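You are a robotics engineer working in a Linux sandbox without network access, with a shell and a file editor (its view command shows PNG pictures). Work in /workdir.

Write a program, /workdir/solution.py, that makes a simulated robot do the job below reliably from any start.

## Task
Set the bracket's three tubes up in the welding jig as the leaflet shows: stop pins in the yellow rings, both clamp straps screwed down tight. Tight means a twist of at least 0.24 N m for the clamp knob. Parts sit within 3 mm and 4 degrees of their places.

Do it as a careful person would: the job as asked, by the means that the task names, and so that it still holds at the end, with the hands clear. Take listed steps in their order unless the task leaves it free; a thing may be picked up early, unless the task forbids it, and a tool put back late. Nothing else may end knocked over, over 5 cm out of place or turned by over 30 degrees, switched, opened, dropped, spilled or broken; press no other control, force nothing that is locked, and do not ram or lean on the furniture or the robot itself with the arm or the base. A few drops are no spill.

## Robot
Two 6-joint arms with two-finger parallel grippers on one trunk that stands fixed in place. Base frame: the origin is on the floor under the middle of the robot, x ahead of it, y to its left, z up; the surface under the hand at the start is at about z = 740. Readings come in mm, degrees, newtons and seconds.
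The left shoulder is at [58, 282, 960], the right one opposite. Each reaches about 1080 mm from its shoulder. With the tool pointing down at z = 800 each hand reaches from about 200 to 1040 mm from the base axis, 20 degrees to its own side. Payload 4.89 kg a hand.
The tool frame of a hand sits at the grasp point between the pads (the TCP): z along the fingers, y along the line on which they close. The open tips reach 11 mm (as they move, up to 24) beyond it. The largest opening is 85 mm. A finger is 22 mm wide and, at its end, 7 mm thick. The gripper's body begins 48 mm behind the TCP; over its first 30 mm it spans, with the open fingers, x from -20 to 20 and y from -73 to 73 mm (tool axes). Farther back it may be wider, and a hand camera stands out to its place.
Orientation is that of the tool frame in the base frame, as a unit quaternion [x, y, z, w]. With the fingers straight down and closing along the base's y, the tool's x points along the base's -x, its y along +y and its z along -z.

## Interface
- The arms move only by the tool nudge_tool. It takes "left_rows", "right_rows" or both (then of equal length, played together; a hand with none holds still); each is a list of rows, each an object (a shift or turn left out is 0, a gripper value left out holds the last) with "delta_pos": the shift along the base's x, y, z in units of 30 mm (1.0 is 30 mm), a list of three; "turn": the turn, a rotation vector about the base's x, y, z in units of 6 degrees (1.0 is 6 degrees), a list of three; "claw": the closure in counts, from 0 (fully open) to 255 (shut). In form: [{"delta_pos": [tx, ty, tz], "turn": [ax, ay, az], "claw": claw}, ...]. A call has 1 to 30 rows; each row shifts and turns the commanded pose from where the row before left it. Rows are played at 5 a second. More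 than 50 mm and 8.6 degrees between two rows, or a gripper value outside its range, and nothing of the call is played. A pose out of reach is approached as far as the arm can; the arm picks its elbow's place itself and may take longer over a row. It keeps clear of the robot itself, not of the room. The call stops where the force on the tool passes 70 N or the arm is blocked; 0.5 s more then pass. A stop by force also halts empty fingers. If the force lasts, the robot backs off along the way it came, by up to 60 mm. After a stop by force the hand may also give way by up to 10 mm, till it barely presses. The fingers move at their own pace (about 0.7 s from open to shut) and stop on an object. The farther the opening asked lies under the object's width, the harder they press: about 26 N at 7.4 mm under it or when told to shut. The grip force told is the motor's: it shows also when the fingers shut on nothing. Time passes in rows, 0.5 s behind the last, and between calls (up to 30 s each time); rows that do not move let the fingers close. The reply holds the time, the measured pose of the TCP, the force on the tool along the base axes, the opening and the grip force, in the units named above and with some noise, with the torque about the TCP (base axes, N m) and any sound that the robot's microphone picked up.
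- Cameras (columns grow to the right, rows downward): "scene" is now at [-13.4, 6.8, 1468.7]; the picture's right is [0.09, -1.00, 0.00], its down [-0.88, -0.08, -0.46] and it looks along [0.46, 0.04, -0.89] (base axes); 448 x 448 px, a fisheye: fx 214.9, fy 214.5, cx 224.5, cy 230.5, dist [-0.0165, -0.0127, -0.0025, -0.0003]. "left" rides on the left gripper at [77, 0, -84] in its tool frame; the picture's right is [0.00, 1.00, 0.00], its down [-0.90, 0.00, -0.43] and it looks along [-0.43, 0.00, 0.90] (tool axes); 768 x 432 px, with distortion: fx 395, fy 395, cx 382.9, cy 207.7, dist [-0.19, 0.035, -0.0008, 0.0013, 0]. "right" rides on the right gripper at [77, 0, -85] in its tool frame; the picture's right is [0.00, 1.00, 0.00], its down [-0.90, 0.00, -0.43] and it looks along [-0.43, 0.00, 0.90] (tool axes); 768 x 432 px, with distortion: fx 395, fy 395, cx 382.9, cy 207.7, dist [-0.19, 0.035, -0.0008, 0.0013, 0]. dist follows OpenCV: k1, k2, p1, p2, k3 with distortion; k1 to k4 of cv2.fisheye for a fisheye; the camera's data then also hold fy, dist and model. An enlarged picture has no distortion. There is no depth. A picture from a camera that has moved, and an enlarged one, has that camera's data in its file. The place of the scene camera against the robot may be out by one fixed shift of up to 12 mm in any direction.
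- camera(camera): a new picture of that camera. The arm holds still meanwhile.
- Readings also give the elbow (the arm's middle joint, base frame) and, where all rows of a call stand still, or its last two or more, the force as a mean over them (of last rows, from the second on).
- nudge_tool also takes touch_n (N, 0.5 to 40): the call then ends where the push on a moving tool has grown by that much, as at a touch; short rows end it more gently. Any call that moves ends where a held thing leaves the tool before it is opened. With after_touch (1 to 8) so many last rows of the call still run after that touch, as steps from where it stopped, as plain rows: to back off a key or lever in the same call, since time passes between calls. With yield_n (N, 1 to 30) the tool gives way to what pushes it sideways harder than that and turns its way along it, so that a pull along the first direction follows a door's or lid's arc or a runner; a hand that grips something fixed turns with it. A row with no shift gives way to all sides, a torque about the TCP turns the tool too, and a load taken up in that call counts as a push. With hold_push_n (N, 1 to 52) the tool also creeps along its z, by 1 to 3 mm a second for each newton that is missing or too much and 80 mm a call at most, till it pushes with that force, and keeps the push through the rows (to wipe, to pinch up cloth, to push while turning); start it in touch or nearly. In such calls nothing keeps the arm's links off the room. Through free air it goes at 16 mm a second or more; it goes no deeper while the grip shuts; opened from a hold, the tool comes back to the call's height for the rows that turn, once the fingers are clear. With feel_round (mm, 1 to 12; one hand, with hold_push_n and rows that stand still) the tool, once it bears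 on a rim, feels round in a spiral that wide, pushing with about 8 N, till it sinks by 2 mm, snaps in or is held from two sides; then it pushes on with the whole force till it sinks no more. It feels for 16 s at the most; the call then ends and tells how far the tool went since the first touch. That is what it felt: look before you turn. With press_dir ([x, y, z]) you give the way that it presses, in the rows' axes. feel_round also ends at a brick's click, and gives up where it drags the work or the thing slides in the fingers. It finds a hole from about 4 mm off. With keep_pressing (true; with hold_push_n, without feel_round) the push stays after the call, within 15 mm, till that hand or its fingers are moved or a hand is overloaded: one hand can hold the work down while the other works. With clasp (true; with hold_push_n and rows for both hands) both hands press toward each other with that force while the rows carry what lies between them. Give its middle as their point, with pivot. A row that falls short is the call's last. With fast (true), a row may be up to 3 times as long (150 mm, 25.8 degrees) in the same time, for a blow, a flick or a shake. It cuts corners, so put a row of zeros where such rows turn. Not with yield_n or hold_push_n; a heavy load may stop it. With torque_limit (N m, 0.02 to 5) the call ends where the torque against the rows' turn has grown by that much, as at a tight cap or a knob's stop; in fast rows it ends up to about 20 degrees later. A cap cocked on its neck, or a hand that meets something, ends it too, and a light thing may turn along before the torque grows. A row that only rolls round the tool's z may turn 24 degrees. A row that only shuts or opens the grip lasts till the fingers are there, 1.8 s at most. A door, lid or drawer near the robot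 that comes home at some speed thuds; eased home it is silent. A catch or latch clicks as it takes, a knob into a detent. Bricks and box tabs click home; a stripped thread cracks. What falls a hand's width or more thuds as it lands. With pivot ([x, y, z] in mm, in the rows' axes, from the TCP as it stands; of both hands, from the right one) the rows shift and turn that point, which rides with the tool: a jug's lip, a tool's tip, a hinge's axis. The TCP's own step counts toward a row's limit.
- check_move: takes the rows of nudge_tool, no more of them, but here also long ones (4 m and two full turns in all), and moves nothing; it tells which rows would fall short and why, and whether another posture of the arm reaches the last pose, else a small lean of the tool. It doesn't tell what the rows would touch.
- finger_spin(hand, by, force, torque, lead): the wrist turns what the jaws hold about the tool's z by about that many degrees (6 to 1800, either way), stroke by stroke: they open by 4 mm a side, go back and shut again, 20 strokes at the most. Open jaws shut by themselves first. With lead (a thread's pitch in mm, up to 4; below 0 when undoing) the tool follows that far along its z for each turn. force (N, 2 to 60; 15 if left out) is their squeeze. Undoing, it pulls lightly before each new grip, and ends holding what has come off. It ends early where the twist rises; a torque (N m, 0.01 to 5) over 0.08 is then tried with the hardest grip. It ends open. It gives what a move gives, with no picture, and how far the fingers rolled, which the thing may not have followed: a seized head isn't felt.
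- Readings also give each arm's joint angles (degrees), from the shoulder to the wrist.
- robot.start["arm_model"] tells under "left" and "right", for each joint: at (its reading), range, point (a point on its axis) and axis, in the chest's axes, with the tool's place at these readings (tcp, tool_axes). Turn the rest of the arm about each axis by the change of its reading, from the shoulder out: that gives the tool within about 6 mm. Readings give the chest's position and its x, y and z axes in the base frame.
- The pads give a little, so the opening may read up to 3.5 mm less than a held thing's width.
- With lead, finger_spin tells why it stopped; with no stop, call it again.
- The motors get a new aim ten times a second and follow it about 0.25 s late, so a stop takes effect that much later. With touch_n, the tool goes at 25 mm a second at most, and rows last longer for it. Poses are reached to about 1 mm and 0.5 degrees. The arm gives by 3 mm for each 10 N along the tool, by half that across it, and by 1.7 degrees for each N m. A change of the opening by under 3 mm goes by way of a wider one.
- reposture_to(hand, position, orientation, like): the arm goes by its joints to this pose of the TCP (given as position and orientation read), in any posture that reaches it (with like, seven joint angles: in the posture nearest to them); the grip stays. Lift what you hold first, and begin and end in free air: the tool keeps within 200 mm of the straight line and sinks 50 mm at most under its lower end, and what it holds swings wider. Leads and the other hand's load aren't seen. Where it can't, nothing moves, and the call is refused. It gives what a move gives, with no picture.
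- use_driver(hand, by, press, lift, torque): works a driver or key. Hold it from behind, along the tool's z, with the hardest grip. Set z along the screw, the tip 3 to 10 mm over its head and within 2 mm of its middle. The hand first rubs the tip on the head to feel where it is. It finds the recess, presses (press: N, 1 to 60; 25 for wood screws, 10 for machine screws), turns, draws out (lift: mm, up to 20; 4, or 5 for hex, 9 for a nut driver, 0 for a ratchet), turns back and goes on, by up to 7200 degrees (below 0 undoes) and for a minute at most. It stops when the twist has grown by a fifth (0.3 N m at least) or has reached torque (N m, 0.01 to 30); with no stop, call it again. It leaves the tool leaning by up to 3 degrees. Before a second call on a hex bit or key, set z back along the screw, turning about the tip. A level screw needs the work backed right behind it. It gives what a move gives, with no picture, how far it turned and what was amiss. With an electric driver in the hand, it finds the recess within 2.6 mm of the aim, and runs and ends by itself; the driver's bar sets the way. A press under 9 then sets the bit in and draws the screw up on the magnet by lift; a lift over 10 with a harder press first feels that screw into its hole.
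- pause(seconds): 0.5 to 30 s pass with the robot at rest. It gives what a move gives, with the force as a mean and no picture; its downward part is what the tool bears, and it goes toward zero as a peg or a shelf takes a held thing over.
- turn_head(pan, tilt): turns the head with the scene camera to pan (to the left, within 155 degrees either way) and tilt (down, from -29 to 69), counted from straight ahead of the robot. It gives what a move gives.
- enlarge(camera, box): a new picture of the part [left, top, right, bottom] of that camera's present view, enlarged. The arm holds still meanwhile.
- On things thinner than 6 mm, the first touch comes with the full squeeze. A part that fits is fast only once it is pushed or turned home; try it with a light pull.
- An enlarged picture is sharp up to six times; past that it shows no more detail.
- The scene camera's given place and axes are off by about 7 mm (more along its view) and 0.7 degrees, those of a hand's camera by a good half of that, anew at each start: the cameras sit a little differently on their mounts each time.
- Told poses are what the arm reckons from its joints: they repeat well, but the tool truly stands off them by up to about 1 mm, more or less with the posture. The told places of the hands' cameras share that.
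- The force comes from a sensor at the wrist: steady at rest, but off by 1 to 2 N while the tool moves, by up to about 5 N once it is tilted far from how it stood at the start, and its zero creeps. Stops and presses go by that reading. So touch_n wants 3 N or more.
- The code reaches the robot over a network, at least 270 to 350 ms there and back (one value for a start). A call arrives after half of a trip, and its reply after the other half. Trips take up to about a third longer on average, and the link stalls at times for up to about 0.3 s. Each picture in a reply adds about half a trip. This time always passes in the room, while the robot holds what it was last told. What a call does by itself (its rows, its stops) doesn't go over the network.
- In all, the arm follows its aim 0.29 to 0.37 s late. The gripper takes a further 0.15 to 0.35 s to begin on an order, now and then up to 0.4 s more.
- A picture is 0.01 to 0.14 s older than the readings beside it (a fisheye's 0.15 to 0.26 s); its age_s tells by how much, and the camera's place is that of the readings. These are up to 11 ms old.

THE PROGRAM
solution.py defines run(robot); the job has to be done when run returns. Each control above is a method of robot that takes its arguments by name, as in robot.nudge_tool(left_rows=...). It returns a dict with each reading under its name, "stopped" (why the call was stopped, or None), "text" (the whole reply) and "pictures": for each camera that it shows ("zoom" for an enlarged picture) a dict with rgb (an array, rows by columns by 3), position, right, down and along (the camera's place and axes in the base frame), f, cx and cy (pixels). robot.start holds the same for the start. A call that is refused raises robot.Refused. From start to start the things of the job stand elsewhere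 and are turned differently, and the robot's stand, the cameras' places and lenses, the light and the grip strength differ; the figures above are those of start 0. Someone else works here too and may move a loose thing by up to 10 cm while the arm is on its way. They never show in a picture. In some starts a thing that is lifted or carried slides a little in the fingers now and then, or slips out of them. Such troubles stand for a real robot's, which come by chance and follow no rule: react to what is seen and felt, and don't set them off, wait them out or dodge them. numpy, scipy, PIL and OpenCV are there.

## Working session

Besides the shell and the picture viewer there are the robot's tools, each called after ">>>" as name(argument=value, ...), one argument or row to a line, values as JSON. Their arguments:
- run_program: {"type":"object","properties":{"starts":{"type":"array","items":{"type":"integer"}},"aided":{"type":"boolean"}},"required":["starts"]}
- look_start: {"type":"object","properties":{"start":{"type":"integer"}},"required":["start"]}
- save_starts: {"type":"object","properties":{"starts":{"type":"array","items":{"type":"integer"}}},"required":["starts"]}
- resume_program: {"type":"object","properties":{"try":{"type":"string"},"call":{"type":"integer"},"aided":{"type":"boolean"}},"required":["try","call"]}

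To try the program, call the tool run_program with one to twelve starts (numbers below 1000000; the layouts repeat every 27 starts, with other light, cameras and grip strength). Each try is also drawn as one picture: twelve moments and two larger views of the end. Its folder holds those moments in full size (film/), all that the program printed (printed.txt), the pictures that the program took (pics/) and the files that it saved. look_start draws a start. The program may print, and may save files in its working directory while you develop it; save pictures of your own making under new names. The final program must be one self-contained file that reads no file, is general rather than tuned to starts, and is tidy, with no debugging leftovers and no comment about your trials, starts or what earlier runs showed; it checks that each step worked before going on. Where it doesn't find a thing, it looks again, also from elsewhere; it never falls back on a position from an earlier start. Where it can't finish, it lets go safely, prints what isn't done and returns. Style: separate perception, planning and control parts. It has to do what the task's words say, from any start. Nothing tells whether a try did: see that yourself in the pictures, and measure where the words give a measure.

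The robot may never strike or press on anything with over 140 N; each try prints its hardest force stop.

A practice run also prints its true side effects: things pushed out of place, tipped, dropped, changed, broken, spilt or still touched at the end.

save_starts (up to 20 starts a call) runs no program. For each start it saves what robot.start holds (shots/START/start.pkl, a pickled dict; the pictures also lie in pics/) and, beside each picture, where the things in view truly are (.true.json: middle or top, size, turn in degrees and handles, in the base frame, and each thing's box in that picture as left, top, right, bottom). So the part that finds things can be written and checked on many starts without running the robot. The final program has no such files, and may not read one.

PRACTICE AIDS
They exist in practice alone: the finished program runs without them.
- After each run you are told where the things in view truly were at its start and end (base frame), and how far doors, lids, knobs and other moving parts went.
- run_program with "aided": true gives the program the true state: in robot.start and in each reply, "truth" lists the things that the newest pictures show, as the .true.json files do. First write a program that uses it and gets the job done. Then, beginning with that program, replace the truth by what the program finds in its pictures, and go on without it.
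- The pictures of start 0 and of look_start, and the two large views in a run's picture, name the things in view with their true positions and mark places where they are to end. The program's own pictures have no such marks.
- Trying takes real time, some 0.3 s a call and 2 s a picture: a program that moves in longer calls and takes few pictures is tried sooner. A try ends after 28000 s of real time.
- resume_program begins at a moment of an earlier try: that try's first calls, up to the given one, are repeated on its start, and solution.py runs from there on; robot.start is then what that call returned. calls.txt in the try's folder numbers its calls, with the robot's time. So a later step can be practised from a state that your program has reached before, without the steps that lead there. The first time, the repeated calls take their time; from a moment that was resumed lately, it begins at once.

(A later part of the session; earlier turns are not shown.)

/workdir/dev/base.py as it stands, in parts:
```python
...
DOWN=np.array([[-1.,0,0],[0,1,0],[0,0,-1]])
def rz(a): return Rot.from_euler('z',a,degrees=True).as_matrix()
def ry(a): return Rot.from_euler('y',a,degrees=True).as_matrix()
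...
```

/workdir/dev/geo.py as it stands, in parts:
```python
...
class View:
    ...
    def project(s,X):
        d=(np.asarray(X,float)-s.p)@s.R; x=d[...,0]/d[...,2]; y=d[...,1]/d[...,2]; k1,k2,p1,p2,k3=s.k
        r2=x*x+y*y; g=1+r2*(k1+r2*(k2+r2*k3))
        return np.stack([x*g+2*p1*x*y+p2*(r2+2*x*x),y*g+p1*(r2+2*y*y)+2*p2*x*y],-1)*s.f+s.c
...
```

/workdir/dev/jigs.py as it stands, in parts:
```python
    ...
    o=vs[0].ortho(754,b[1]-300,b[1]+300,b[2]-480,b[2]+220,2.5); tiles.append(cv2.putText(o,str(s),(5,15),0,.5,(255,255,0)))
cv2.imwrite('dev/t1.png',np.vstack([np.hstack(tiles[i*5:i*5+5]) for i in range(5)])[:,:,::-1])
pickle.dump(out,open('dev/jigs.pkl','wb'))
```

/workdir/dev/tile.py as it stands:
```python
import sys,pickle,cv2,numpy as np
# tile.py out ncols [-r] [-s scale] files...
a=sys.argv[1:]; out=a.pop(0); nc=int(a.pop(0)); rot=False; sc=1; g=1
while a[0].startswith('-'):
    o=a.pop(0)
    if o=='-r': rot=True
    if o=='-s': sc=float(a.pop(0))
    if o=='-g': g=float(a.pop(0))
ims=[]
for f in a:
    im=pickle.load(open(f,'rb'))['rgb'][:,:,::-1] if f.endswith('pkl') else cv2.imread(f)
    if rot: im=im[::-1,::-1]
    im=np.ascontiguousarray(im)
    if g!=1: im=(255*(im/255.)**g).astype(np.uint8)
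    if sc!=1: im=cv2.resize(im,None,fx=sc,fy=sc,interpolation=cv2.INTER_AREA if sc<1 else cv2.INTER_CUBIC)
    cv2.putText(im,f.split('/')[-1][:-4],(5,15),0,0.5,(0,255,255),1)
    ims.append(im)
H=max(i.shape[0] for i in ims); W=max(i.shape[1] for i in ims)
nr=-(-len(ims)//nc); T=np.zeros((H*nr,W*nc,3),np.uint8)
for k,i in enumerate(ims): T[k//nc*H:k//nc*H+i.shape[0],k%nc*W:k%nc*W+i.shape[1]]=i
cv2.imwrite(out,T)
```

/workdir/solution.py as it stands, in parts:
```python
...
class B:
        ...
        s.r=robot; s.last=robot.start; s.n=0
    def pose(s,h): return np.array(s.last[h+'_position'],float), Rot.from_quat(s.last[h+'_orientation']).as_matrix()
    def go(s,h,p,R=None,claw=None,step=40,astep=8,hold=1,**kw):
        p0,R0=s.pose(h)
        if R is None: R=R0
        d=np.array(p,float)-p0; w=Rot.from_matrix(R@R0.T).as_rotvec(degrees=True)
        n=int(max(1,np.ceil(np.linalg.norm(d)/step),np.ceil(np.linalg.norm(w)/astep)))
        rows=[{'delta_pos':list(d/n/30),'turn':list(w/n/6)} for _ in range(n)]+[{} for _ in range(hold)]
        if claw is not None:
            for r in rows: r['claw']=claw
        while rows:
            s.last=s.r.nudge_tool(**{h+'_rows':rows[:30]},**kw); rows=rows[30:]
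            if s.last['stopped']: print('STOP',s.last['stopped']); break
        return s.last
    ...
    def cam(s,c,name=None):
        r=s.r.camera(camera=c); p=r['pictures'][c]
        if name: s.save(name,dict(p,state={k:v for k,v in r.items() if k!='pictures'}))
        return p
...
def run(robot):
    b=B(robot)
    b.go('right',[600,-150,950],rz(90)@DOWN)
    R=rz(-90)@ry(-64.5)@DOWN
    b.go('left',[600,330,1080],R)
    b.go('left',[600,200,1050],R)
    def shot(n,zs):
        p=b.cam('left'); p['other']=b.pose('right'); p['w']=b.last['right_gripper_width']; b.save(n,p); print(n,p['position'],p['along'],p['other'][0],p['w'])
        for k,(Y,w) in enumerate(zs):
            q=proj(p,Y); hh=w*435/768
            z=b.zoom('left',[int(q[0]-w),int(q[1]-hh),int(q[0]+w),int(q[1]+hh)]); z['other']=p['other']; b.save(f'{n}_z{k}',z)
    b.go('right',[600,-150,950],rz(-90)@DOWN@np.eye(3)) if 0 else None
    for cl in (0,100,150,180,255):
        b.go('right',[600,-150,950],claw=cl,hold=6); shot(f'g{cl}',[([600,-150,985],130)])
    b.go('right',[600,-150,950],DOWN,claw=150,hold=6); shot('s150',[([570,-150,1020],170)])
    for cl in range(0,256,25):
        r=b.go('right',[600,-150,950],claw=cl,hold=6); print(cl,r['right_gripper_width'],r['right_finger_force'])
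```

```bash
cd /workdir; cat runs/007_start0/calls.txt | head -8| tr '\n' ';'; cat > dev/grip.py <<'E'
import sys; sys.path.insert(0,'dev')
from geo import *
T=[]
for n,ax,rng in [('g0',1,(-110,110)),('g150',1,(-110,110)),('s150',0,(-70,150))]:
    p=pickle.load(open(f'runs/007_start0/{n}.pkl','rb')); z=pickle.load(open(f'runs/007_start0/{n}_z0.pkl','rb')); P,R=p['other']; res=0.42
    Z,A=np.meshgrid(np.arange(-200,40,res),np.arange(*rng,res),indexing='ij')
    X=P+Z[...,None]*R[:,2]+A[...,None]*R[:,ax]
    im=None
    for q in (p,z):
        uv=View(q).project(X).astype(np.float32); o=cv2.remap(q['rgb'],uv[...,0],uv[...,1],1)
        im=o if im is None else np.where(o.any(2,keepdims=True),o,im)
    im=(255*(im/255.)**0.6).astype(np.uint8)
    for zz in range(-200,40,20): y=int((zz+200)/res); cv2.line(im,(0,y),(2000,y),(255,255,0),1) ; cv2.putText(im,str(zz),(2,y-2),0,.4,(255,0,0))
    for a in range(-100,150,20): x=int((a-rng[0])/res); cv2.line(im,(x,0),(x,2000),(0,255,255),1); cv2.putText(im,str(a),(x+2,565),0,.4,(255,0,0))
    T.append(im)
cv2.imwrite('dev/t1.png',np.hstack(T)[:,:,::-1])
E
python dev/grip.py
```

```text
1 3.4 s nudge_tool;2 7.4 s nudge_tool;3 9.3 s nudge_tool;4 11.7 s nudge_tool;5 12.1 s camera;6 12.6 s enlarge;7 15.8 s nudge_tool;8 16.1 s camera;
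```

View /workdir/dev/t1.png

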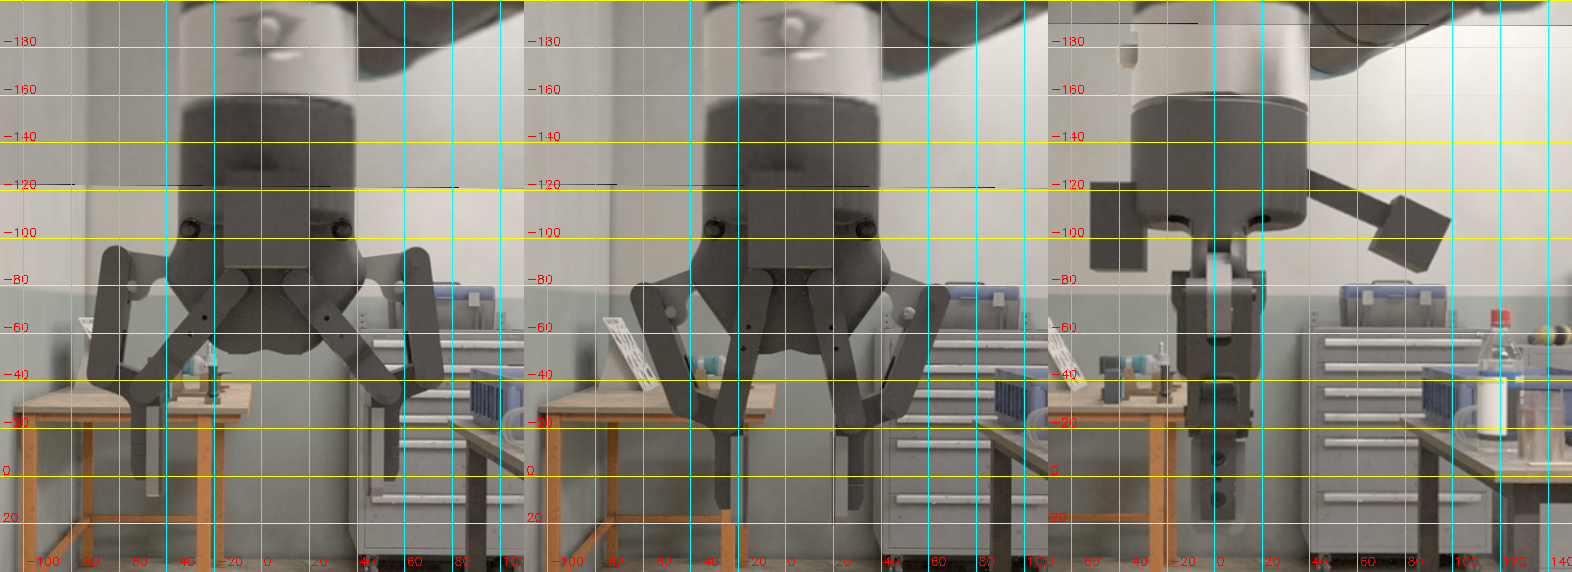

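```bash
cd /workdir; cat > dev/reach.py <<'E'
import sys; sys.path.insert(0,'dev')
from base import *
np.set_printoptions(suppress=True,linewidth=200,precision=1)
am=pickle.load(open('shots/0/start.pkl','rb'))['arm_model']
for h in am:
    m=am[h]; P=np.array(m['point']); A=np.array(m['axis']); n=A[1]
    fl=lambda v:v-n*(v@n)
    print(h,np.linalg.norm(fl(P[3]-P[1])),np.linalg.norm(fl(P[4]-P[3])),(P[6]-P[5])@A[5],(P[5]-P[0])@n,(P[5]-np.array(m['tcp']))@A[6], fl(P[1]-P[0]))
def reach(h,p,R):
    s=1 if h=='left' else -1; S=np.array([60,420*s,960.]); z=R[:,2]; W=np.array(p)-242*z-S
    r=np.hypot(W[0],W[1]); az=np.arctan2(W[1],W[0])+s*np.arcsin(134/r); n=np.array([-np.sin(az),np.cos(az),0])
    e=np.cross(z,n); e/=np.linalg.norm(e); P=W-100*e; P-=n*(P@n)
    return 817-np.linalg.norm(P)
for J in [(810,-50),(860,-50),(810,0),(860,0),(810,50),(860,50),(810,100),(860,100),(910,100)]:
    print(J)
    for nm,c,yaw,zt in [('long',(75,-12.5),90,25),('short',(-25,100),0,25),('brace',(18,43),-45,25)]:
        o=''
        for h in('left','right'):
            ok=[]
            for t in range(-60,61,5):
                R=rz(yaw)@ry(-t)@DOWN; p=np.array([J[0]+c[0],J[1]+c[1],758+zt])
                if min(reach(h,p,R),reach(h,p+[0,0,55],R))>6: ok.append(t)
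            o+=f' {h} {ok[:1]+ok[-1:]}'
        print('   ',nm,o)
    for nm,c,zt in [('A',(100,-75),30),('B',(-50,125),30),('C',(0,25),30),('s1',(37.5,-106),85),('s2',(-85,62.5),85)]:
        print('    ',nm,[round(reach(h,[J[0]+c[0],J[1]+c[1],758+zt],DOWN)) for h in('left','right')],end='')
    print()
E
python dev/reach.py
```

```text
left 425.0249880483613 391.9870512218426 100.05105000000003 -134.06328 241.96957999999998 [-0.  0.  0.]
right 424.99120401091386 391.9722687495941 -99.98073 133.97145000000003 -242.04125999999997 [ 0. -0.  0.]
(810, -50)
    long  left [-60, -25] right [-5, 60]
    short  left [-20, 60] right [-10, 60]
    brace  left [-5, 60] right [-25, 60]
     A [-86, 24]     B [145, 67]     C [52, 77]     s1 [-58, 87]     s2 [137, 124]
(860, -50)
    long  left [] right [25, 60]
    short  left [-10, 60] right [0, 60]
    brace  left [5, 60] right [5, 60]
     A [-129, -24]     B [99, 25]     C [8, 32]     s1 [-99, 39]     s2 [94, 81]
(810, 0)
    long  left [-60, -10] right [5, 60]
    short  left [-25, 60] right [-5, 60]
    brace  left [-10, 60] right [-10, 60]
     A [-60, 6]     B [166, 37]     C [77, 52]     s1 [-30, 69]     s2 [162, 95]
(860, 0)
    long  left [-60, -40] right [35, 60]
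    short  left [-15, 60] right [10, 60]
    brace  left [0, 60] right [30, 60]
     A [-104, -40]     B [119, -3]     C [32, 8]     s1 [-72, 23]     s2 [118, 55]
(810, 50)
    long  left [-60, 0] right [20, 60]
    short  left [-30, 60] right [5, 60]
    brace  left [-15, 60] right [15, 60]
     A [-36, -14]     B [184, 5]     C [99, 25]     s1 [-3, 50]     s2 [184, 65]
(860, 50)
    long  left [-60, -30] right [50, 60]
    short  left [-20, 60] right [15, 60]
    brace  left [-5, 60] right []
     A [-81, -59]     B [136, -34]     C [53, -17]     s1 [-46, 4]     s2 [139, 26]
(810, 100)
    long  left [-60, 10] right [30, 60]
    short  left [-35, 60] right [15, 60]
    brace  left [-20, 60] right []
     A [-14, -36]     B [199, -28]     C [119, -3]     s1 [22, 27]     s2 [204, 33]
(860, 100)
    long  left [-60, -20] right []
    short  left [-20, 60] right [30, 60]
    brace  left [-10, 60] right []
     A [-59, -81]     B [150, -66]     C [72, -45]     s1 [-22, -17]     s2 [157, -5]
(910, 100)
    long  left [] right []
    short  left [-10, 60] right []
    brace  left [0, 60] right []
     A [-106, -126]     B [101, -105]     C [24, -86]     s1 [-67, -62]     s2 [110, -44]
```

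```bash
cd /workdir; mkdir -p src; cat > src/a_geometry.py <<'E'
"""Sets a bracket's three tubes up in the welding jig, in the order of the jig's leaflet.

Parts of this file: geometry and models, perception, planning, control, and the job itself.
Lengths are in mm and angles in degrees; a pose is a 4 x 4 matrix in the robot's base frame.
"""
from dataclasses import dataclass, field
from functools import lru_cache
from itertools import permutations, product

import cv2
import numpy as np
from scipy.ndimage import map_coordinates
from scipy.optimize import least_squares
from scipy.spatial.transform import Rotation

# ======================================================================================
# Geometry
# ======================================================================================

UP = np.array([0.0, 0.0, 1.0])


def frame(position=(0, 0, 0), axes=None):
    pose = np.eye(4)
    pose[:3, 3] = position
    if axes is not None:
        pose[:3, :3] = axes
    return pose


def shift(x, y, z):
    return frame((x, y, z))


def turn(axis, degrees):
    """A turn about the "x", "y" or "z" axis."""
    i, j = {"x": (1, 2), "y": (2, 0), "z": (0, 1)}[axis]
    cos, sin = np.cos(np.radians(degrees)), np.sin(np.radians(degrees))
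    pose = np.eye(4)
    pose[i, i], pose[i, j], pose[j, i], pose[j, j] = cos, -sin, sin, cos
    return pose


def twist(six):
    """The pose given by a shift and a rotation vector."""
    return frame(six[:3], cv2.Rodrigues(np.radians(np.asarray(six[3:6], float)))[0])


def inverse(pose):
    return frame(-pose[:3, :3].T @ pose[:3, 3], pose[:3, :3].T)


def apply(pose, points):
    return np.asarray(points, float) @ pose[:3, :3].T + pose[:3, 3]


def moved(pose, by):
    return frame(by) @ pose


def difference(start, end):
    """The shift and the rotation vector, in base axes, that lead from one pose to another."""
    rotation = Rotation.from_matrix(end[:3, :3] @ start[:3, :3].T)
    return end[:3, 3] - start[:3, 3], rotation.as_rotvec(degrees=True)


def between(start, end, share):
    offset, rotation = difference(start, end)
    return frame(start[:3, 3] + share * offset, twist([0, 0, 0, *(share * rotation)])[:3, :3] @ start[:3, :3])


def norm(vector):
    return float(np.linalg.norm(vector))


def wrapped(degrees, period=360.0):
    return (degrees + period / 2) % period - period / 2


def heading(vector):
    return float(np.degrees(np.arctan2(vector[1], vector[0])))


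def angle_between(a, b):
    return float(np.degrees(np.arccos(np.clip(np.dot(a, b) / (norm(a) * norm(b)), -1, 1))))


def circle(radius, z, count=24):
    angles = np.linspace(0, 2 * np.pi, count, endpoint=False)
    return np.column_stack([radius * np.cos(angles), radius * np.sin(angles), np.full(count, float(z))])


def corners(xs, ys, zs):
    return np.array(list(product(xs, ys, zs)), float)


FINGERS_DOWN = turn("y", 180)


class Kinematics:
    """A six-joint arm with an offset wrist, measured from the robot's own arm model.

    A posture is (azimuth of the arm's plane, the tool's distance along that plane, its height,
    the wrist's pitch, side tilt and roll).
    """

    def __init__(self, model, chest):
        points, axes = np.array(model["point"]), np.array(model["axis"])
        normal = axes[1]

        def in_plane(vector):
            return norm(vector - normal * (vector @ normal))

        self.shoulder = points[0] + chest
        self.span = in_plane(points[3] - points[1]) + in_plane(points[4] - points[3])
        self.side_offset = (points[5] - points[0]) @ normal
        self.wrist_link = abs((points[6] - points[5]) @ axes[5])
        self.hand_length = abs((points[5] - np.array(model["tcp"])) @ axes[6])
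        self.roll_limit = min(np.abs(model["range"][6]))

    def postures(self, poses):
        poses = np.asarray(poses)
        tool = poses[..., :3, 3] - self.shoulder
        wrist = tool - self.hand_length * poses[..., :3, 2]
        radius = np.maximum(np.hypot(wrist[..., 0], wrist[..., 1]), abs(self.side_offset))
        azimuth = np.arctan2(wrist[..., 1], wrist[..., 0]) - np.arcsin(self.side_offset / radius)
        cos, sin = np.cos(azimuth)[..., None], np.sin(azimuth)[..., None]
        axes = poses[..., :3, :3] @ FINGERS_DOWN[:3, :3]
        along = cos * axes[..., 0, :] + sin * axes[..., 1, :]
        across = cos * axes[..., 1, :] - sin * axes[..., 0, :]
        return np.stack([np.degrees(azimuth),
                         tool[..., 0] * cos[..., 0] + tool[..., 1] * sin[..., 0],
                         poses[..., 2, 3],
                         np.degrees(np.arctan2(along[..., 2], axes[..., 2, 2])),
                         np.degrees(np.arcsin(np.clip(-across[..., 2], -1, 1))),
                         np.degrees(np.arctan2(across[..., 0], across[..., 1]))], -1)

    def pose(self, posture):
        azimuth, distance, height, pitch, tilt, roll = posture
        wrist = turn("y", pitch) @ turn("x", tilt) @ turn("z", roll) @ FINGERS_DOWN
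        place = shift(distance, self.side_offset + self.hand_length * wrist[1, 2], height - self.shoulder[2])
        return frame(self.shoulder) @ turn("z", azimuth) @ place @ wrist

    def spare_reach(self, postures):
        """How much farther out the tool could be in each posture."""
        postures = np.asarray(postures)
        pitch, tilt = np.radians(postures[..., 3]), np.radians(postures[..., 4])
        hand = self.hand_length * np.cos(tilt)
        out = postures[..., 1] + hand * np.sin(pitch) - self.wrist_link * np.cos(pitch)
        up = postures[..., 2] - self.shoulder[2] + hand * np.cos(pitch) + self.wrist_link * np.sin(pitch)
        return np.sqrt(np.maximum(self.span ** 2 - up ** 2, 0)) - out

    def reaches(self, poses, spare=4.0, spare_roll=4.0):
        postures = self.postures(poses)
        return ((self.spare_reach(postures) >= spare) & (postures[..., 1] > 380)
                & (np.abs(postures[..., 5]) <= self.roll_limit - spare_roll) & (np.abs(postures[..., 4]) < 65))

E
cat > dev/tk.py <<'E'
exec(open('src/a_geometry.py').read())
import pickle
np.set_printoptions(suppress=True,linewidth=200,precision=1)
d=pickle.load(open('shots/0/start.pkl','rb'))
K={h:Kinematics(d['arm_model'][h],np.array(d['chest position'])) for h in('left','right')}
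for n,h in [('j2','right'),('j3','right'),('j4','right'),('t0','left'),('t1','left')]:
    p,R=pickle.load(open(f'runs/006_start0/{n}.pkl','rb'))['tool']; T=frame(p,R); q=K[h].postures(T); print(n,q,K[h].spare_reach(q),abs(K[h].pose(q)-T).max())
E
python dev/tk.py
```

```text
j2 [ 20.3 856.5 968.3   0.1  -0.1 -80.4] 20.713489345236326 7.949196856316121e-14
j3 [ 23.3 719.9 906.5 -28.1 -11.1 -20.5] 289.7483095226369 1.1368683772161603e-13
j4 [  1.1 794.8 932.7  -0.6  20.   88.5] 99.94012371589497 1.1368683772161603e-13
t0 [  6.5 821.8 896.3  15.    1.7  -6.3] 5.605377886633505 1.1368683772161603e-13
t1 [ 14.  796.8 885.2   0.8 -10.  -94. ] 99.9565249973648 1.1368683772161603e-13
```

```bash
cd /workdir; cat > src/c_view.py <<'E'

# ======================================================================================
# Perception: pictures, the jig, and where the cameras truly sit
# ======================================================================================


class View:
    """A hand camera's picture, with the camera's place corrected by its mounting error."""

    def __init__(self, picture, mount=np.eye(4), tool=None, opening=85.0):
        self.rgb = picture["rgb"]
        u, _, vt = np.linalg.svd(np.column_stack([picture["right"], picture["down"], picture["along"]]))
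        self.told = frame(picture["position"], u @ vt)
        self.pose = self.told @ mount
        self.focal = float(picture["f"])
        self.centre = np.array([picture["cx"], picture["cy"]], float) - 0.5
        self.distortion = np.array(picture.get("dist", np.zeros(5)), float)
        self.size = np.array(self.rgb.shape[1::-1])
        self.tool, self.opening = tool, opening

    @property
    def eye(self):
        return self.pose[:3, 3]

    def project(self, points, pose=None):
        pose = self.pose if pose is None else pose
        local = (np.asarray(points, float) - pose[:3, 3]) @ pose[:3, :3]
        depth = np.maximum(local[..., 2], 1.0)
        x, y = local[..., 0] / depth, local[..., 1] / depth
        k1, k2, p1, p2, k3 = self.distortion
        r2 = np.minimum(x * x + y * y, 4.0)
        gain = 1 + r2 * (k1 + r2 * (k2 + r2 * k3))
        return self.centre + self.focal * np.stack([x * gain + 2 * p1 * x * y + p2 * (r2 + 2 * x * x),
                                                    y * gain + p1 * (r2 + 2 * y * y) + 2 * p2 * x * y], -1)

    def inside(self, pixels, border=1.0):
        return np.all((pixels >= border) & (pixels <= self.size - 1 - border), axis=-1)

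    def rays(self, pixels):
        plain = (np.asarray(pixels, float).reshape(-1, 1, 2) - self.centre) / self.focal
        plain = cv2.undistortPointsIter(plain, np.eye(3), self.distortion, None, None, (3, 25, 1e-7)).reshape(-1, 2)
        rays = np.column_stack([plain, np.ones(len(plain))]) @ self.pose[:3, :3].T
        return rays / np.linalg.norm(rays, axis=1, keepdims=True)

    def on_level(self, pixels, z):
        rays = self.rays(pixels)
        return self.eye + rays * ((z - self.eye[2]) / np.minimum(rays[:, 2], -1e-3))[:, None]

    def sample(self, image, pixels):
        """The image's values at the pixels; 0 outside it."""
        return map_coordinates(image, [pixels[..., 1], pixels[..., 0]], order=1, cval=0.0)

    def plan_view(self, image, origin, xs, ys):
        """The image as it lies on the x-y plane of the frame `origin`: rows along x, columns along y."""
        grid = np.stack([*np.meshgrid(xs, ys, indexing="ij"), np.zeros((len(xs), len(ys)))], -1)
        pixels = self.project(apply(origin, grid)).astype(np.float32)
        return cv2.remap(image, pixels[..., 0], pixels[..., 1], cv2.INTER_LINEAR)

    def brightness(self):
        return np.log(cv2.GaussianBlur(self.rgb.astype(np.float32).mean(2), (0, 0), 0.7) + 15)


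def hole_evidence(view, origin, xs, ys):
    """A plan view that is high on dark spots the size of the jig's holes."""
    step = xs[1] - xs[0]
    plan = view.plan_view(view.brightness(), origin, xs, ys)
    spots = cv2.GaussianBlur(plan, (0, 0), 11 / step) - cv2.GaussianBlur(plan, (0, 0), 3.5 / step)
    valid = cv2.erode((plan > 2).astype(np.uint8), np.ones((int(24 / step),) * 2, np.uint8))
    return np.clip(spots, -0.1, 0.3) * valid


def match_holes(view, origin, reach, yaws):
    """The jig's pose near `origin` (within `reach` in x and y) that best explains the dark spots."""
    step, half = 2.0, 100
    xs, ys = (np.arange(-r - half * step, r + half * step + 1, step) for r in reach)
    evidence = hole_evidence(view, origin, xs, ys)
    rgb = view.rgb.astype(np.float32) + 15
    yellow = view.plan_view(np.clip(np.log(rgb[..., 1] / rgb[..., 2]) - 0.6, 0, 0.3), origin, xs, ys)
    yellow = cv2.GaussianBlur(yellow, (0, 0), 3)
    rows, columns = len(xs) - 2 * half, len(ys) - 2 * half
    best = (-np.inf, None)
    for yaw in yaws:
        score = np.zeros((rows, columns), np.float32)
        for image, places, weight in ((evidence, HOLES, 1.0), (yellow, RINGS, 4.0)):
            for i, j, _ in np.round(apply(turn("z", yaw), places) / step).astype(int) + half:
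                score += weight * image[i:i + rows, j:j + columns]
        i, j = np.unravel_index(score.argmax(), score.shape)
        if score[i, j] > best[0]:
            best = (score[i, j], origin @ shift(xs[i + half], ys[j + half], 0) @ turn("z", yaw))
    return best[1]


def measure_holes(view, jig, slack=4.0):
    """The jig's holes that show clearly, as their places in the jig and their pixels."""
    image = view.brightness()
    angles = np.linspace(0, 2 * np.pi, 40, endpoint=False)
    spokes = np.column_stack([np.cos(angles), np.sin(angles), np.zeros(40)])
    design = spokes + UP
    places, pixels = [], []
    for hole in HOLES:
        ringed = any(np.array_equal(hole, ring) for ring in RINGS)
        radius, sign = (RING_RADIUS, -1) if ringed else (HOLE_RADIUS, 1)
        centre = hole.copy()
        for span in (slack, 2.0, 1.5):
            radii = np.arange(radius - span - 0.5, radius + span + 0.5, 0.1)
            at = view.project(apply(jig, centre + spokes[:, None] * radii[:, None]))
            if not view.inside(at).all():
                break
            profile = view.sample(image, at)
            rise = sign * (profile[:, 10:] - profile[:, :-10])
            found = radii[rise.argmax(1) + 5]
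            weights = np.ones(40)
            for _ in range(8):
                fit = np.linalg.lstsq(design * weights[:, None], found * weights, rcond=None)[0]
                errors = found - design @ fit
                weights = 1 / np.hypot(1, errors / 0.25)
            centre[:2] += fit[:2]
        else:
            if (np.abs(errors) < 0.55).mean() > 0.8 and abs(fit[2] - radius) < 0.9 and np.median(rise.max(1)) > 0.04:
                places.append(hole)
                pixels.append(view.project(apply(jig, centre)))
    return np.array(places).reshape(-1, 3), np.array(pixels).reshape(-1, 2)


@dataclass
class Sighting:
    """The jig's holes as one picture shows them."""
    view: View
    places: np.ndarray
    pixels: np.ndarray

    @classmethod
    def of(cls, view, jig, reach=(16, 16), yaws=(-1, 0, 1)):
        return cls(view, *measure_holes(view, match_holes(view, jig, reach, yaws)))

    def errors(self, jig, camera=None):
        return (self.view.project(apply(jig, self.places), camera) - self.pixels).ravel() * 395 / self.view.focal


def calibrate(sightings, jig):
    """The camera's mounting error and the jig's pose that agree with sightings from several sides."""
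    def poses(x):
        return twist(x[:6]), jig @ twist([*x[6:9], 0, 0, x[9]])

    def residuals(x):
        mount, pose = poses(x)
        arm_errors = x[10:].reshape(-1, 6)
        seen = [s.errors(pose, s.view.told @ twist(error) @ mount) / 0.3 for s, error in zip(sightings, arm_errors)]
        return np.concatenate([*seen, x[:3] / 6, x[3:6] / 0.8, (arm_errors / ([0.5] * 3 + [0.06] * 3)).ravel()])

    start = least_squares(lambda x: residuals(np.r_[x, np.zeros(6 * len(sightings))]), np.zeros(10)).x
    fit = least_squares(residuals, np.r_[start, np.zeros(6 * len(sightings))], loss="soft_l1", f_scale=2.0)
    return poses(fit.x)


def jig_from_here(view, jig):
    """The jig's pose as this one picture has it, which takes out the arm's local error."""
    sighting = Sighting(view, *measure_holes(view, jig, 3.0))
    if len(sighting.places) < 3:
        return jig

    def pose(x):
        return frame(x[:3]) @ jig @ turn("z", x[3])

    fit = least_squares(lambda x: np.r_[sighting.errors(pose(x)) / 0.3, x / [1.0, 1.0, 0.5, 0.1]],
                        np.zeros(4), loss="soft_l1")
    return pose(fit.x)

E
cat > dev/models0.py <<'E'
RINGS = np.array([[100.0, -75, 0], [-50, 125, 0], [0, 25, 0]])
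COVERED = [(-100, 25), (-100, 75), (0, -125), (50, -125), (50, 125), (100, 125), (100, 75)]
HOLES = np.array([(x, y, 0.0) for x in range(-100, 101, 50) for y in range(-125, 126, 50) if (x, y) not in COVERED])
HOLE_RADIUS, RING_RADIUS = 7.9, 16.5
E
cat > dev/exp_base.py <<'E'
import pickle,time
np.set_printoptions(suppress=True,linewidth=200,precision=2)
CAM=frame([77,0,-85],np.column_stack([[0,1,0],[-0.9018,0,-0.4323],[-0.4323,0,0.9018]]))
class H:
    def __init__(s,robot,name,st):
        s.r=robot; s.n=name; s.st=st; s.mount=np.eye(4)
        d=robot.start if 'arm_model' in robot.start else pickle.load(open('/workdir/shots/0/start.pkl','rb'))
        s.k=Kinematics(d['arm_model'][name],np.array(d['chest position']))
    def g(s,k): return s.st['last'][s.n+'_'+k]
    @property
    def T(s): return frame(s.g('position'),Rotation.from_quat(s.g('orientation')).as_matrix())
    def rep(s,tag=''):
        print(tag,'t',s.st['last']['clock'],'p',s.g('position'),'rot',difference(FINGERS_DOWN,s.T)[1],'F',s.g('wrist_force'),'M',s.g('torque'),'w',s.g('gripper_width'),s.g('finger_force'),s.st['last']['stopped'] or '', [l for l in s.st['last']['text'].split('\n') if not l.startswith(('left_','right_','chest','head','clock','right joints','left joints'))] or '')
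    def rows(s,rows,**kw):
        while rows:
            s.st['last']=s.r.nudge_tool(**{s.n+'_rows':rows[:30]},**kw); rows=rows[30:]
            if s.st['last']['stopped']: break
    def path(s,P,claw=None,hold=1,step=40,**kw):
        rows=[]; T=s.T
        for Q in P:
            d,w=difference(T,Q); n=int(max(1,np.ceil(norm(d)/step),np.ceil(norm(w)/8)))
            rows+=[{'delta_pos':list(d/n/30),'turn':list(w/n/6)} for _ in range(n)]; T=Q
        rows+=[{} for _ in range(hold)]
        if claw is not None: rows=[dict(r,claw=int(claw)) for r in rows]
        s.rows(rows,**kw)
    def go(s,T,**kw): s.path([T],**kw)
    def travel(s,T,z=0,**kw):
        a=s.k.postures(s.T); b=s.k.postures(T); z=max(z,a[2],b[2]); a2=a.copy(); b2=b.copy(); a2[2]=b2[2]=z; P=[]
        for u,v in((a,a2),(a2,b2),(b2,b)):
            n=int(np.ceil(max(norm(s.k.pose(u)[:3,3]-s.k.pose(v)[:3,3])/40,np.abs(u-v)[[0,3,4,5]].sum()/7.5)))
            for i in range(1,n+1):
                q=u+(v-u)*i/n; q[1]-=max(0,3-s.k.spare_reach(q)); P.append(s.k.pose(q))
        s.path(P+[T],**kw)
    def pic(s,name=None,box=None):
        p=s.r.camera(camera=s.n)['pictures'][s.n] if box is None else s.r.enlarge(camera=s.n,box=[int(b) for b in box])['pictures']['zoom']
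        p=dict(p,tool=s.T,opening=s.g('gripper_width'),mount=s.mount,truth=s.st['last'].get('truth'))
        if name: pickle.dump(p,open(name+'.pkl','wb'))
        return View(p,s.mount)
    def aim(s,X,R,dist,up=0):
        C=R@CAM; d=(C@turn('x',up))[:3,2]; T=moved(R,np.array(X)-d*dist-C[:3,3])
        return T
def ori(yaw,tilt=0): return turn('z',yaw)@turn('y',-tilt)@FINGERS_DOWN
def claw(w): return int(np.clip(round((85.3-w)*255/85.3),0,255))
def calib(h,jig,tag):
    sg=1 if h.n=='left' else -1; S=[]
    az=heading(jig[:3,3]-h.k.shoulder)
    for i,(yaw,tilt,dist,up) in enumerate([(0,0,400,6),(90,-5,300,8),(-90,-5,300,8),(0,25,250,6),(-175*sg*0.85,-35,330,8)]):
        T=h.aim(jig[:3,3],ori(az+yaw,tilt),dist,up)
        q=h.k.postures(T); sp=h.k.spare_reach(q); q[1]-=max(0,15-sp); T=h.k.pose(q)
        h.travel(T); v=h.pic(f'{tag}{i}'); S.append(Sighting.of(v,jig)); print(i,q,round(sp),len(S[-1].places))
    h.mount,j=calibrate(S,jig)
    print(h.n,'mount',h.mount[:3,3],difference(np.eye(4),h.mount)[1],'jig',j[:3,3],heading(j[:3,0]))
    for s in S:
        s.view.pose=s.view.told@h.mount; jj=jig_from_here(s.view,j); print('   local',jj[:3,3]-j[:3,3],np.std(s.errors(jj)))
    return j
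E
cat src/a_geometry.py dev/models0.py src/c_view.py dev/exp_base.py > solution.py; cat >> solution.py <<'E'
def run(robot):
    st={'last':robot.start}; L=H(robot,'left',st); R=H(robot,'right',st)
    L.travel(moved(ori(0),[560,480,1100]))
    R.travel(moved(ori(10),[680,-60,1120])); v=R.pic('s0')
    jig=match_holes(v,shift(850,20,758),(160,200),range(-20,21,2)); print(jig[:3,3],heading(jig[:3,0]))
    j=calib(R,jig,'r'); R.travel(moved(ori(0),[560,-480,1100]))
    j=calib(L,j,'l')
E
```

```text
(no output)
```

>>> run_program(
  starts=[1,11],
  aided=true,
)

```text
start 1: the program ran to its end; ended at 77 s after 25 calls; force stops 0; side effects: none; picture: runs/008_start1/film.png
truly, at the start (base frame, mm): long leg tube middle [721.0, 145.0, 752.0], turned -5.0 degrees; short leg tube middle [939.0, 241.0, 752.0], turned 115.0 degrees; mitred brace middle [770.0, 368.0, 752.0], turned -166.0 degrees; stop pin middle [850.0, -249.0, 764.0], turned 18.0 degrees; stop pin middle [952.0, -203.0, 764.0], turned -112.0 degrees; stop pin middle [1020.0, -452.0, 764.0], turned -172.0 degrees; clamp strap middle [757.0, -278.0, 758.0], turned -9.0 degrees; clamp strap middle [764.0, -338.0, 758.0], turned 0.0 degrees; clamp knob middle [669.0, -89.0, 752.0], turned -129.0 degrees; clamp knob middle [645.0, -341.0, 752.0], turned 98.0 degrees
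truly, at the end (base frame, mm): long leg tube middle [721.0, 145.0, 752.0], turned -5.0 degrees; short leg tube middle [939.0, 241.0, 752.0], turned 115.0 degrees; mitred brace middle [770.0, 368.0, 752.0], turned -166.0 degrees; stop pin middle [850.0, -249.0, 764.0], turned 18.0 degrees; stop pin middle [952.0, -203.0, 764.0], turned -112.0 degrees; stop pin middle [1020.0, -452.0, 764.0], turned -172.0 degrees; clamp strap middle [757.0, -278.0, 758.0], turned -9.0 degrees; clamp strap middle [764.0, -338.0, 758.0], turned 0.0 degrees; clamp knob middle [669.0, -89.0, 752.0], turned -129.0 degrees; clamp knob middle [645.0, -341.0, 752.0], turned 98.0 degrees; jig leaflet middle [1102.0, -169.0, 873.0], turned -95.0 degrees
[804. -54. 758.] 0.0
0 [  16.19  760.13 1049.82   -0.      0.      9.99] 86 21
1 [ 18.61 821.37 959.39  -0.66  -4.96  97.6 ] 62 0
2 [ 15.17 814.56 959.39   0.96   4.91 -78.95] 62 14
3 [ 14.42 743.28 891.49 -24.54   4.94  10.69] 257 19
4 [ 25.87 732.22 959.15 -30.99 -17.15 153.85] 276 15
right mount [0.98 0.81 2.43] [-0.23 -0.07 -0.06] jig [812.44 -50.89 755.78] -0.09369370075733183
   local [ 0.14 -0.43 -0.22] 0.10349702096296237
  ret = _var(a, axis=axis, dtype=dtype, out=out, ddof=ddof,
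  arrmean = um.true_divide(arrmean, div, out=arrmean,
  ret = ret.dtype.type(ret / rcount)
   local [ 0.23 -0.3  -0.08] nan
   local [0.1  0.09 0.28] 0.18682719627254768
   local [-0.02  0.21 -0.21] 0.12944880132104325
   local [ 0.07 -0.2  -0.27] 0.40133336271323056
0 [ -22.76  819.54 1047.6    -0.     -0.     -9.29] 28 22
1 [-21.76 862.26 957.17   0.89  -4.92  79.68] 3 10
2 [-24.97 869.44 957.17  -0.62   4.96 -97.1 ] 4 11
3 [-21.25 803.35 889.27 -24.61  -4.54  -9.8 ] 198 21
4 [ -31.75  790.83  956.92  -30.98   17.16 -153.83] 218 22
left mount [-3.75  2.12  3.12] [-0.01 -0.53  0.36] jig [813.3  -50.93 755.76] -0.1806123894585718
   local [-0.13 -0.41  0.13] 0.0903186676173974
   local [ 0.24  0.   -0.35] 0.54911998279807
   local [ 0.34 -0.15  0.27] 0.2135052453364455
   local [0.01 0.23 0.14] 0.08483728165528116
   local [0.27 0.08 0.03] 0.09961366552338187

start 11: the program ran to its end; ended at 74 s after 25 calls; force stops 0; side effects: none; picture: runs/008_start11/film.png
truly, at the start (base frame, mm): long leg tube middle [935.0, 336.0, 752.0], turned -4.0 degrees; short leg tube middle [942.0, 562.0, 752.0], turned 140.0 degrees; mitred brace middle [904.0, 430.0, 752.0], turned -163.0 degrees; stop pin middle [883.0, -290.0, 764.0], turned 69.0 degrees; stop pin middle [744.0, -57.0, 764.0], turned 156.0 degrees; stop pin middle [948.0, -174.0, 764.0], turned 142.0 degrees; clamp strap middle [862.0, -93.0, 744.0], turned 1.0 degrees; clamp strap middle [856.0, -214.0, 758.0], turned 7.0 degrees; clamp knob middle [760.0, -209.0, 752.0], turned 79.0 degrees; clamp knob middle [978.0, -87.0, 752.0], turned -21.0 degrees
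truly, at the end (base frame, mm): long leg tube middle [935.0, 336.0, 752.0], turned -4.0 degrees; short leg tube middle [942.0, 562.0, 752.0], turned 140.0 degrees; mitred brace middle [904.0, 430.0, 752.0], turned -163.0 degrees; stop pin middle [883.0, -290.0, 764.0], turned 69.0 degrees; stop pin middle [744.0, -57.0, 764.0], turned 156.0 degrees; stop pin middle [948.0, -174.0, 764.0], turned 142.0 degrees; clamp strap middle [862.0, -93.0, 744.0], turned 1.0 degrees; clamp strap middle [856.0, -214.0, 758.0], turned 7.0 degrees; clamp knob middle [760.0, -209.0, 752.0], turned 79.0 degrees; clamp knob middle [978.0, -87.0, 752.0], turned -21.0 degrees; jig leaflet middle [1210.0, 78.0, 873.0], turned -91.0 degrees
[906.  94. 758.] 0.0
0 [  23.02  831.69 1049.82   -0.      0.      8.26] -76 20
1 [ 24.95 868.51 959.39  -0.55  -4.97  96.36] -100 12
2 [ 22.07 862.07 959.39   0.8    4.94 -80.75] -101 17
3 [ 21.85 907.6  891.49 -24.7    3.97   8.56] 94 17
4 [ 31.03 893.08 959.15 -30.97 -17.18 153.79] 116 21
right mount [ 0.19  4.67 -4.28] [0.26 0.14 0.16] jig [912.55  99.9  756.04] -0.060462694689818734
   local [-0.31 -0.13  0.  ] 0.0848394895825323
   local [-0.05  0.25  0.06] 0.10825007783424725
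   local [ 0.07  0.11 -0.12] 0.06965544908014658
   local [ 0.16 -0.09 -0.01] 0.12157756028055507
   local [-0.09 -0.08 -0.  ] 0.08118182722172716
0 [ -11.55  832.55 1047.86   -0.     -0.     -9.03] 5 23
1 [-10.56 862.34 957.43   0.87  -4.92  79.94] -20 15
2 [-13.69 869.34 957.43  -0.6    4.96 -96.92] -19 14
3 [-10.13 826.83 889.52 -24.63  -4.4   -9.49] 175 20
4 [ -20.3   813.81  957.18  -30.98   17.17 -153.82] 195 23
left mount [-1.18 -0.8  -0.74] [ 0.41 -0.1   0.17] jig [913.2   99.92 756.  ] -0.16412207021453246
   local [-0.03 -0.25 -0.19] 0.06921732719097023
   local [-0.03  0.11 -0.05] 0.18088057901020657
   local [0.2  0.11 0.03] 0.12938734307059208
   local [0.08 0.03 0.  ] 0.09380866141032551
   local [-0.08  0.06  0.11] 0.08774445692484807
```

```bash
cd /workdir; cd runs/008_start1; python ../../dev/tile.py ../../dev/t1.png 2 -s 0.85 s0.pkl r1.pkl r4.pkl l1.pkl
```

```text
(no output)
```

View /workdir/dev/t1.png

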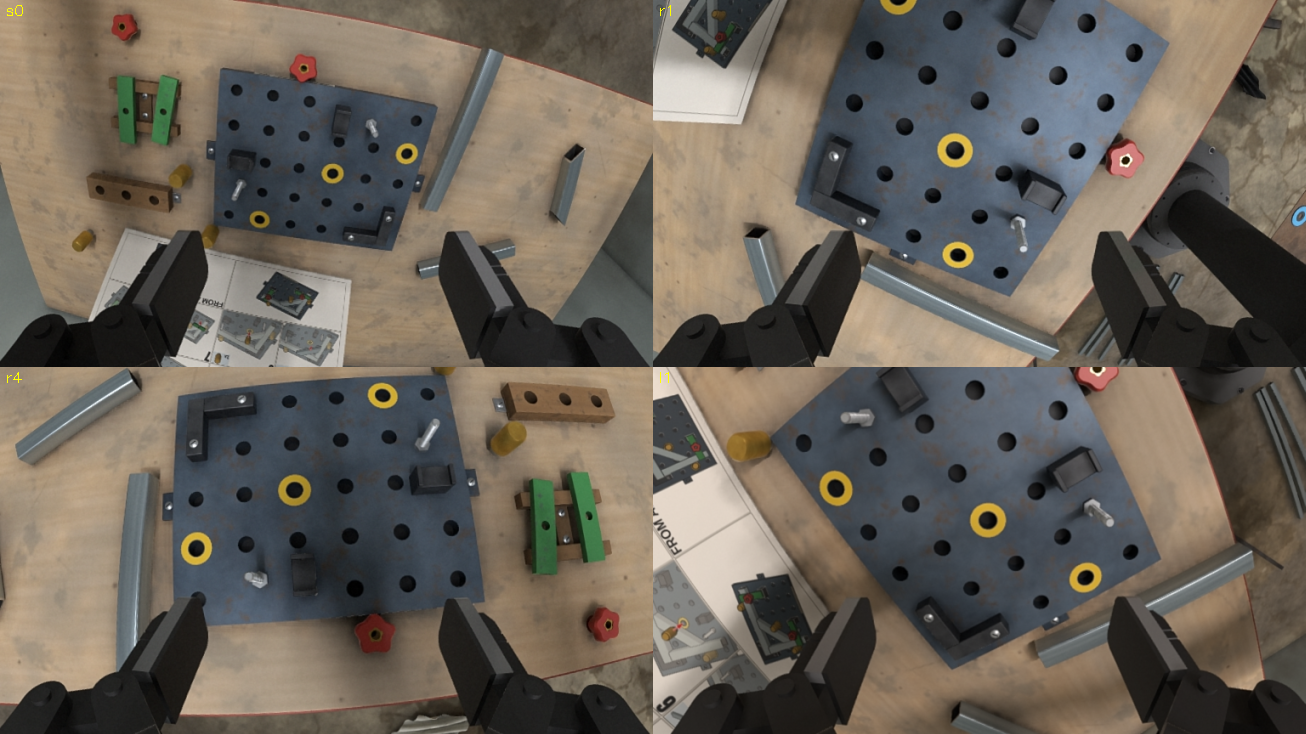

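```bash
cd /workdir; cat > dev/d1.py <<'E'
for f in ['src/a_geometry.py','dev/models0.py','src/c_view.py','dev/exp_base.py']: exec(open(f).read())
T=[]
for n in ['r1','l1','r4']:
    p=pickle.load(open(f'runs/008_start1/{n}.pkl','rb')); v=View(p); print(p['age_s'])
    j=match_holes(v,shift(804,-54,758),(16,16),(-1,0,1)); print(j[:3,3],heading(j[:3,0]))
    pl,px=measure_holes(v,j); print(len(pl))
    im=v.rgb.copy()
    for q in v.project(apply(j,HOLES)): cv2.circle(im,tuple(q.astype(int)),2,(255,0,0),-1)
    for q in px: cv2.circle(im,tuple(q.astype(int)),2,(0,255,0),-1)
    T.append(im[:,150:650])
cv2.imwrite('dev/t1.png',np.hstack(T)[:,:,::-1])
E
python dev/d1.py
```

```text
0.088
[808. -50. 758.] 0.0
0
0.083
[802. -46. 758.] 1.0
10
0.088
[808. -50. 758.] 0.0
15
```

View /workdir/dev/t1.png

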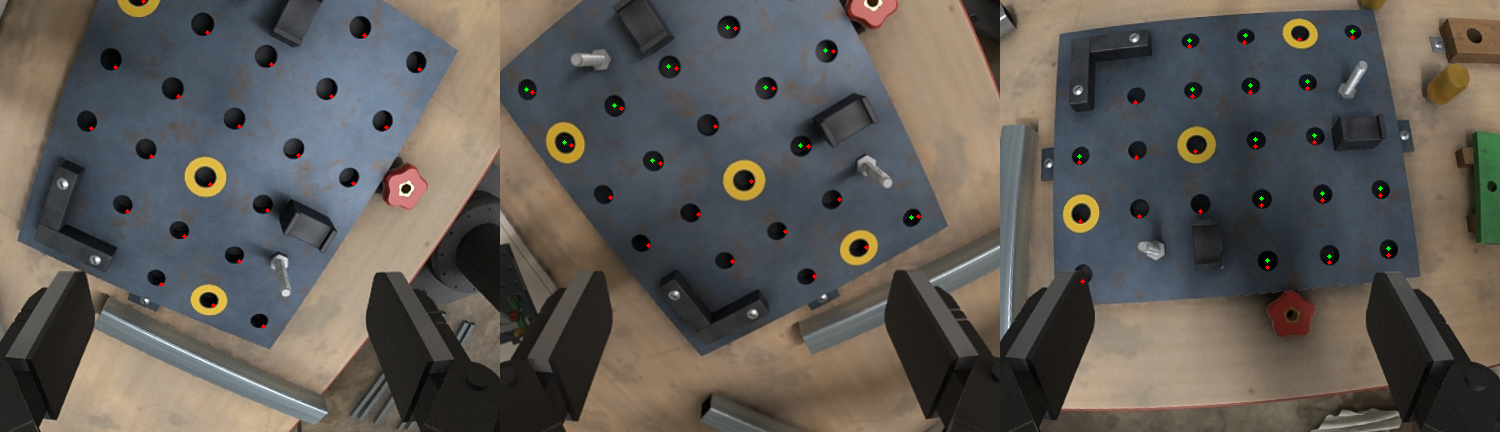

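```bash
cd /workdir; python - <<'E'
s=open('src/c_view.py').read()
s=s.replace("return np.clip(spots, -0.1, 0.3) * valid","return cv2.GaussianBlur(np.clip(spots, -0.1, 0.3) * valid, (0, 0), 4 / step)")
s=s.replace("yellow = cv2.GaussianBlur(yellow, (0, 0), 3)","yellow = cv2.GaussianBlur(yellow, (0, 0), 14 / step)")
open('src/c_view.py','w').write(s)
E
python dev/d1.py
cat > dev/exp1.py <<'E'
def truth(st,name): return [t for t in st['last']['truth'] if name in t['name']]
def solve(h,pick,place,tilts,flips=(0,180),zs=60):
    for t in tilts:
        for f in flips:
            G=turn('z',f)@turn('y',-t)@FINGERS_DOWN
            for a in pick:
                for b in place:
                    A=a@G; B=b@G
                    if h.k.reaches([A,B,moved(A,[0,0,zs]),moved(B,[0,0,zs])]).all(): print('tilt',t,f); return A,B
    raise Exception('no plan')
def pickup(h,A,w):
    h.travel(moved(A,[0,0,60]),z=880,claw=claw(w)); h.go(A,step=15,hold=2); h.rep('at')
    h.rows([{'claw':255}]); h.rep('grip')
    h.go(moved(A,[0,0,60]),step=15,hold=4); h.rep('lifted')
def putdown(h,B,w,tag,up=25):
    h.travel(moved(B,[0,0,60]),z=880); h.go(moved(B,[0,0,up]),step=10,hold=3); h.rep('hover'); h.pic(tag+'_h')
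    h.go(moved(B,[0,0,-4]),step=3,touch_n=5,hold=0); h.rep('down '+str(B[:3,3]))
    h.rows([{}]*4); h.rep('rest')
def release(h,w,tag):
    h.rows([{'claw':claw(w)}]); h.rep('open'); h.go(moved(h.T,[0,0,60]),step=15); h.pic(tag+'_r')
def run(robot):
    st={'last':robot.start}; L=H(robot,'left',st); R=H(robot,'right',st)
    T0=robot.start['truth']; tr=lambda n:[t for t in T0 if n in t['name']]
    P=lambda t,z,y=None: shift(t['centre'][0],t['centre'][1],z)@turn('z',t['yaw'] if y is None else y)
    J=shift(812.5,-50.5,756)
    pins=sorted(tr('pin'),key=lambda t:t['centre'][0])
    def pin(t,ring,tag):
        A,B=solve(R,[P(t,740+46,y) for y in (0,10)],[J@shift(*ring)@shift(0,0,32)@turn('z',y) for y in (0,20,40)],[0,5,10,15,20,25],(0,))
        pickup(R,A,42); putdown(R,B,40,tag); release(R,40,tag)
    L.travel(moved(ori(0),[560,480,1100]))
    pin(pins[0],RINGS[0],'pinA'); pin(pins[1],RINGS[1],'pinB')
    R.travel(moved(ori(0),[560,-480,1100]))
    for n,c,yaw,tilts in [('long',(75-1,-12.5-2),90,[25,30]),('short',(-25-2,100-1),0,[0,5,10]),('brace',(18-1,43-1),-45,[0,5,10])]:
        t=tr(n)[0]
        A,B=solve(L,[P(t,740+30)],[J@shift(*c,30)@turn('z',yaw+k) for k in ((0,180) if n!='brace' else (0,))],[s*a for a in tilts for s in (1,-1)])
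        pickup(L,A,45); putdown(L,B,36,n,up=40); release(L,36,n)
    L.travel(moved(ori(0),[560,480,1100]))
    pin(pins[2],RINGS[2],'pinC')
    for t,c,yaw in zip(tr('strap'),[(37.5,-106),(-85,62.5)],[0,90]):
        A,B=solve(R,[P(t,754+25.5)],[J@shift(*c,25+25.5)@turn('z',yaw)],[0],(0,))
        pickup(R,A,40); putdown(R,B,36,f'strap{yaw}',up=32); release(R,36,f'strap{yaw}')
    R.travel(R.aim(J[:3,3],ori(0,0),330,6)); R.pic('all'); R.pic('allz',[180,0,590,290])
    R.travel(R.aim(J[:3,3],ori(170,-35),330,6)); R.pic('all2'); R.pic('all2z',[180,0,590,290])
E
cat src/a_geometry.py dev/models0.py src/c_view.py dev/exp_base.py dev/exp1.py > solution.py
```

```text
0.088
[814. -54. 758.] -1.0
21
0.083
[806. -50. 758.] 0.0
20
0.088
[814. -50. 758.] 0.0
22
```

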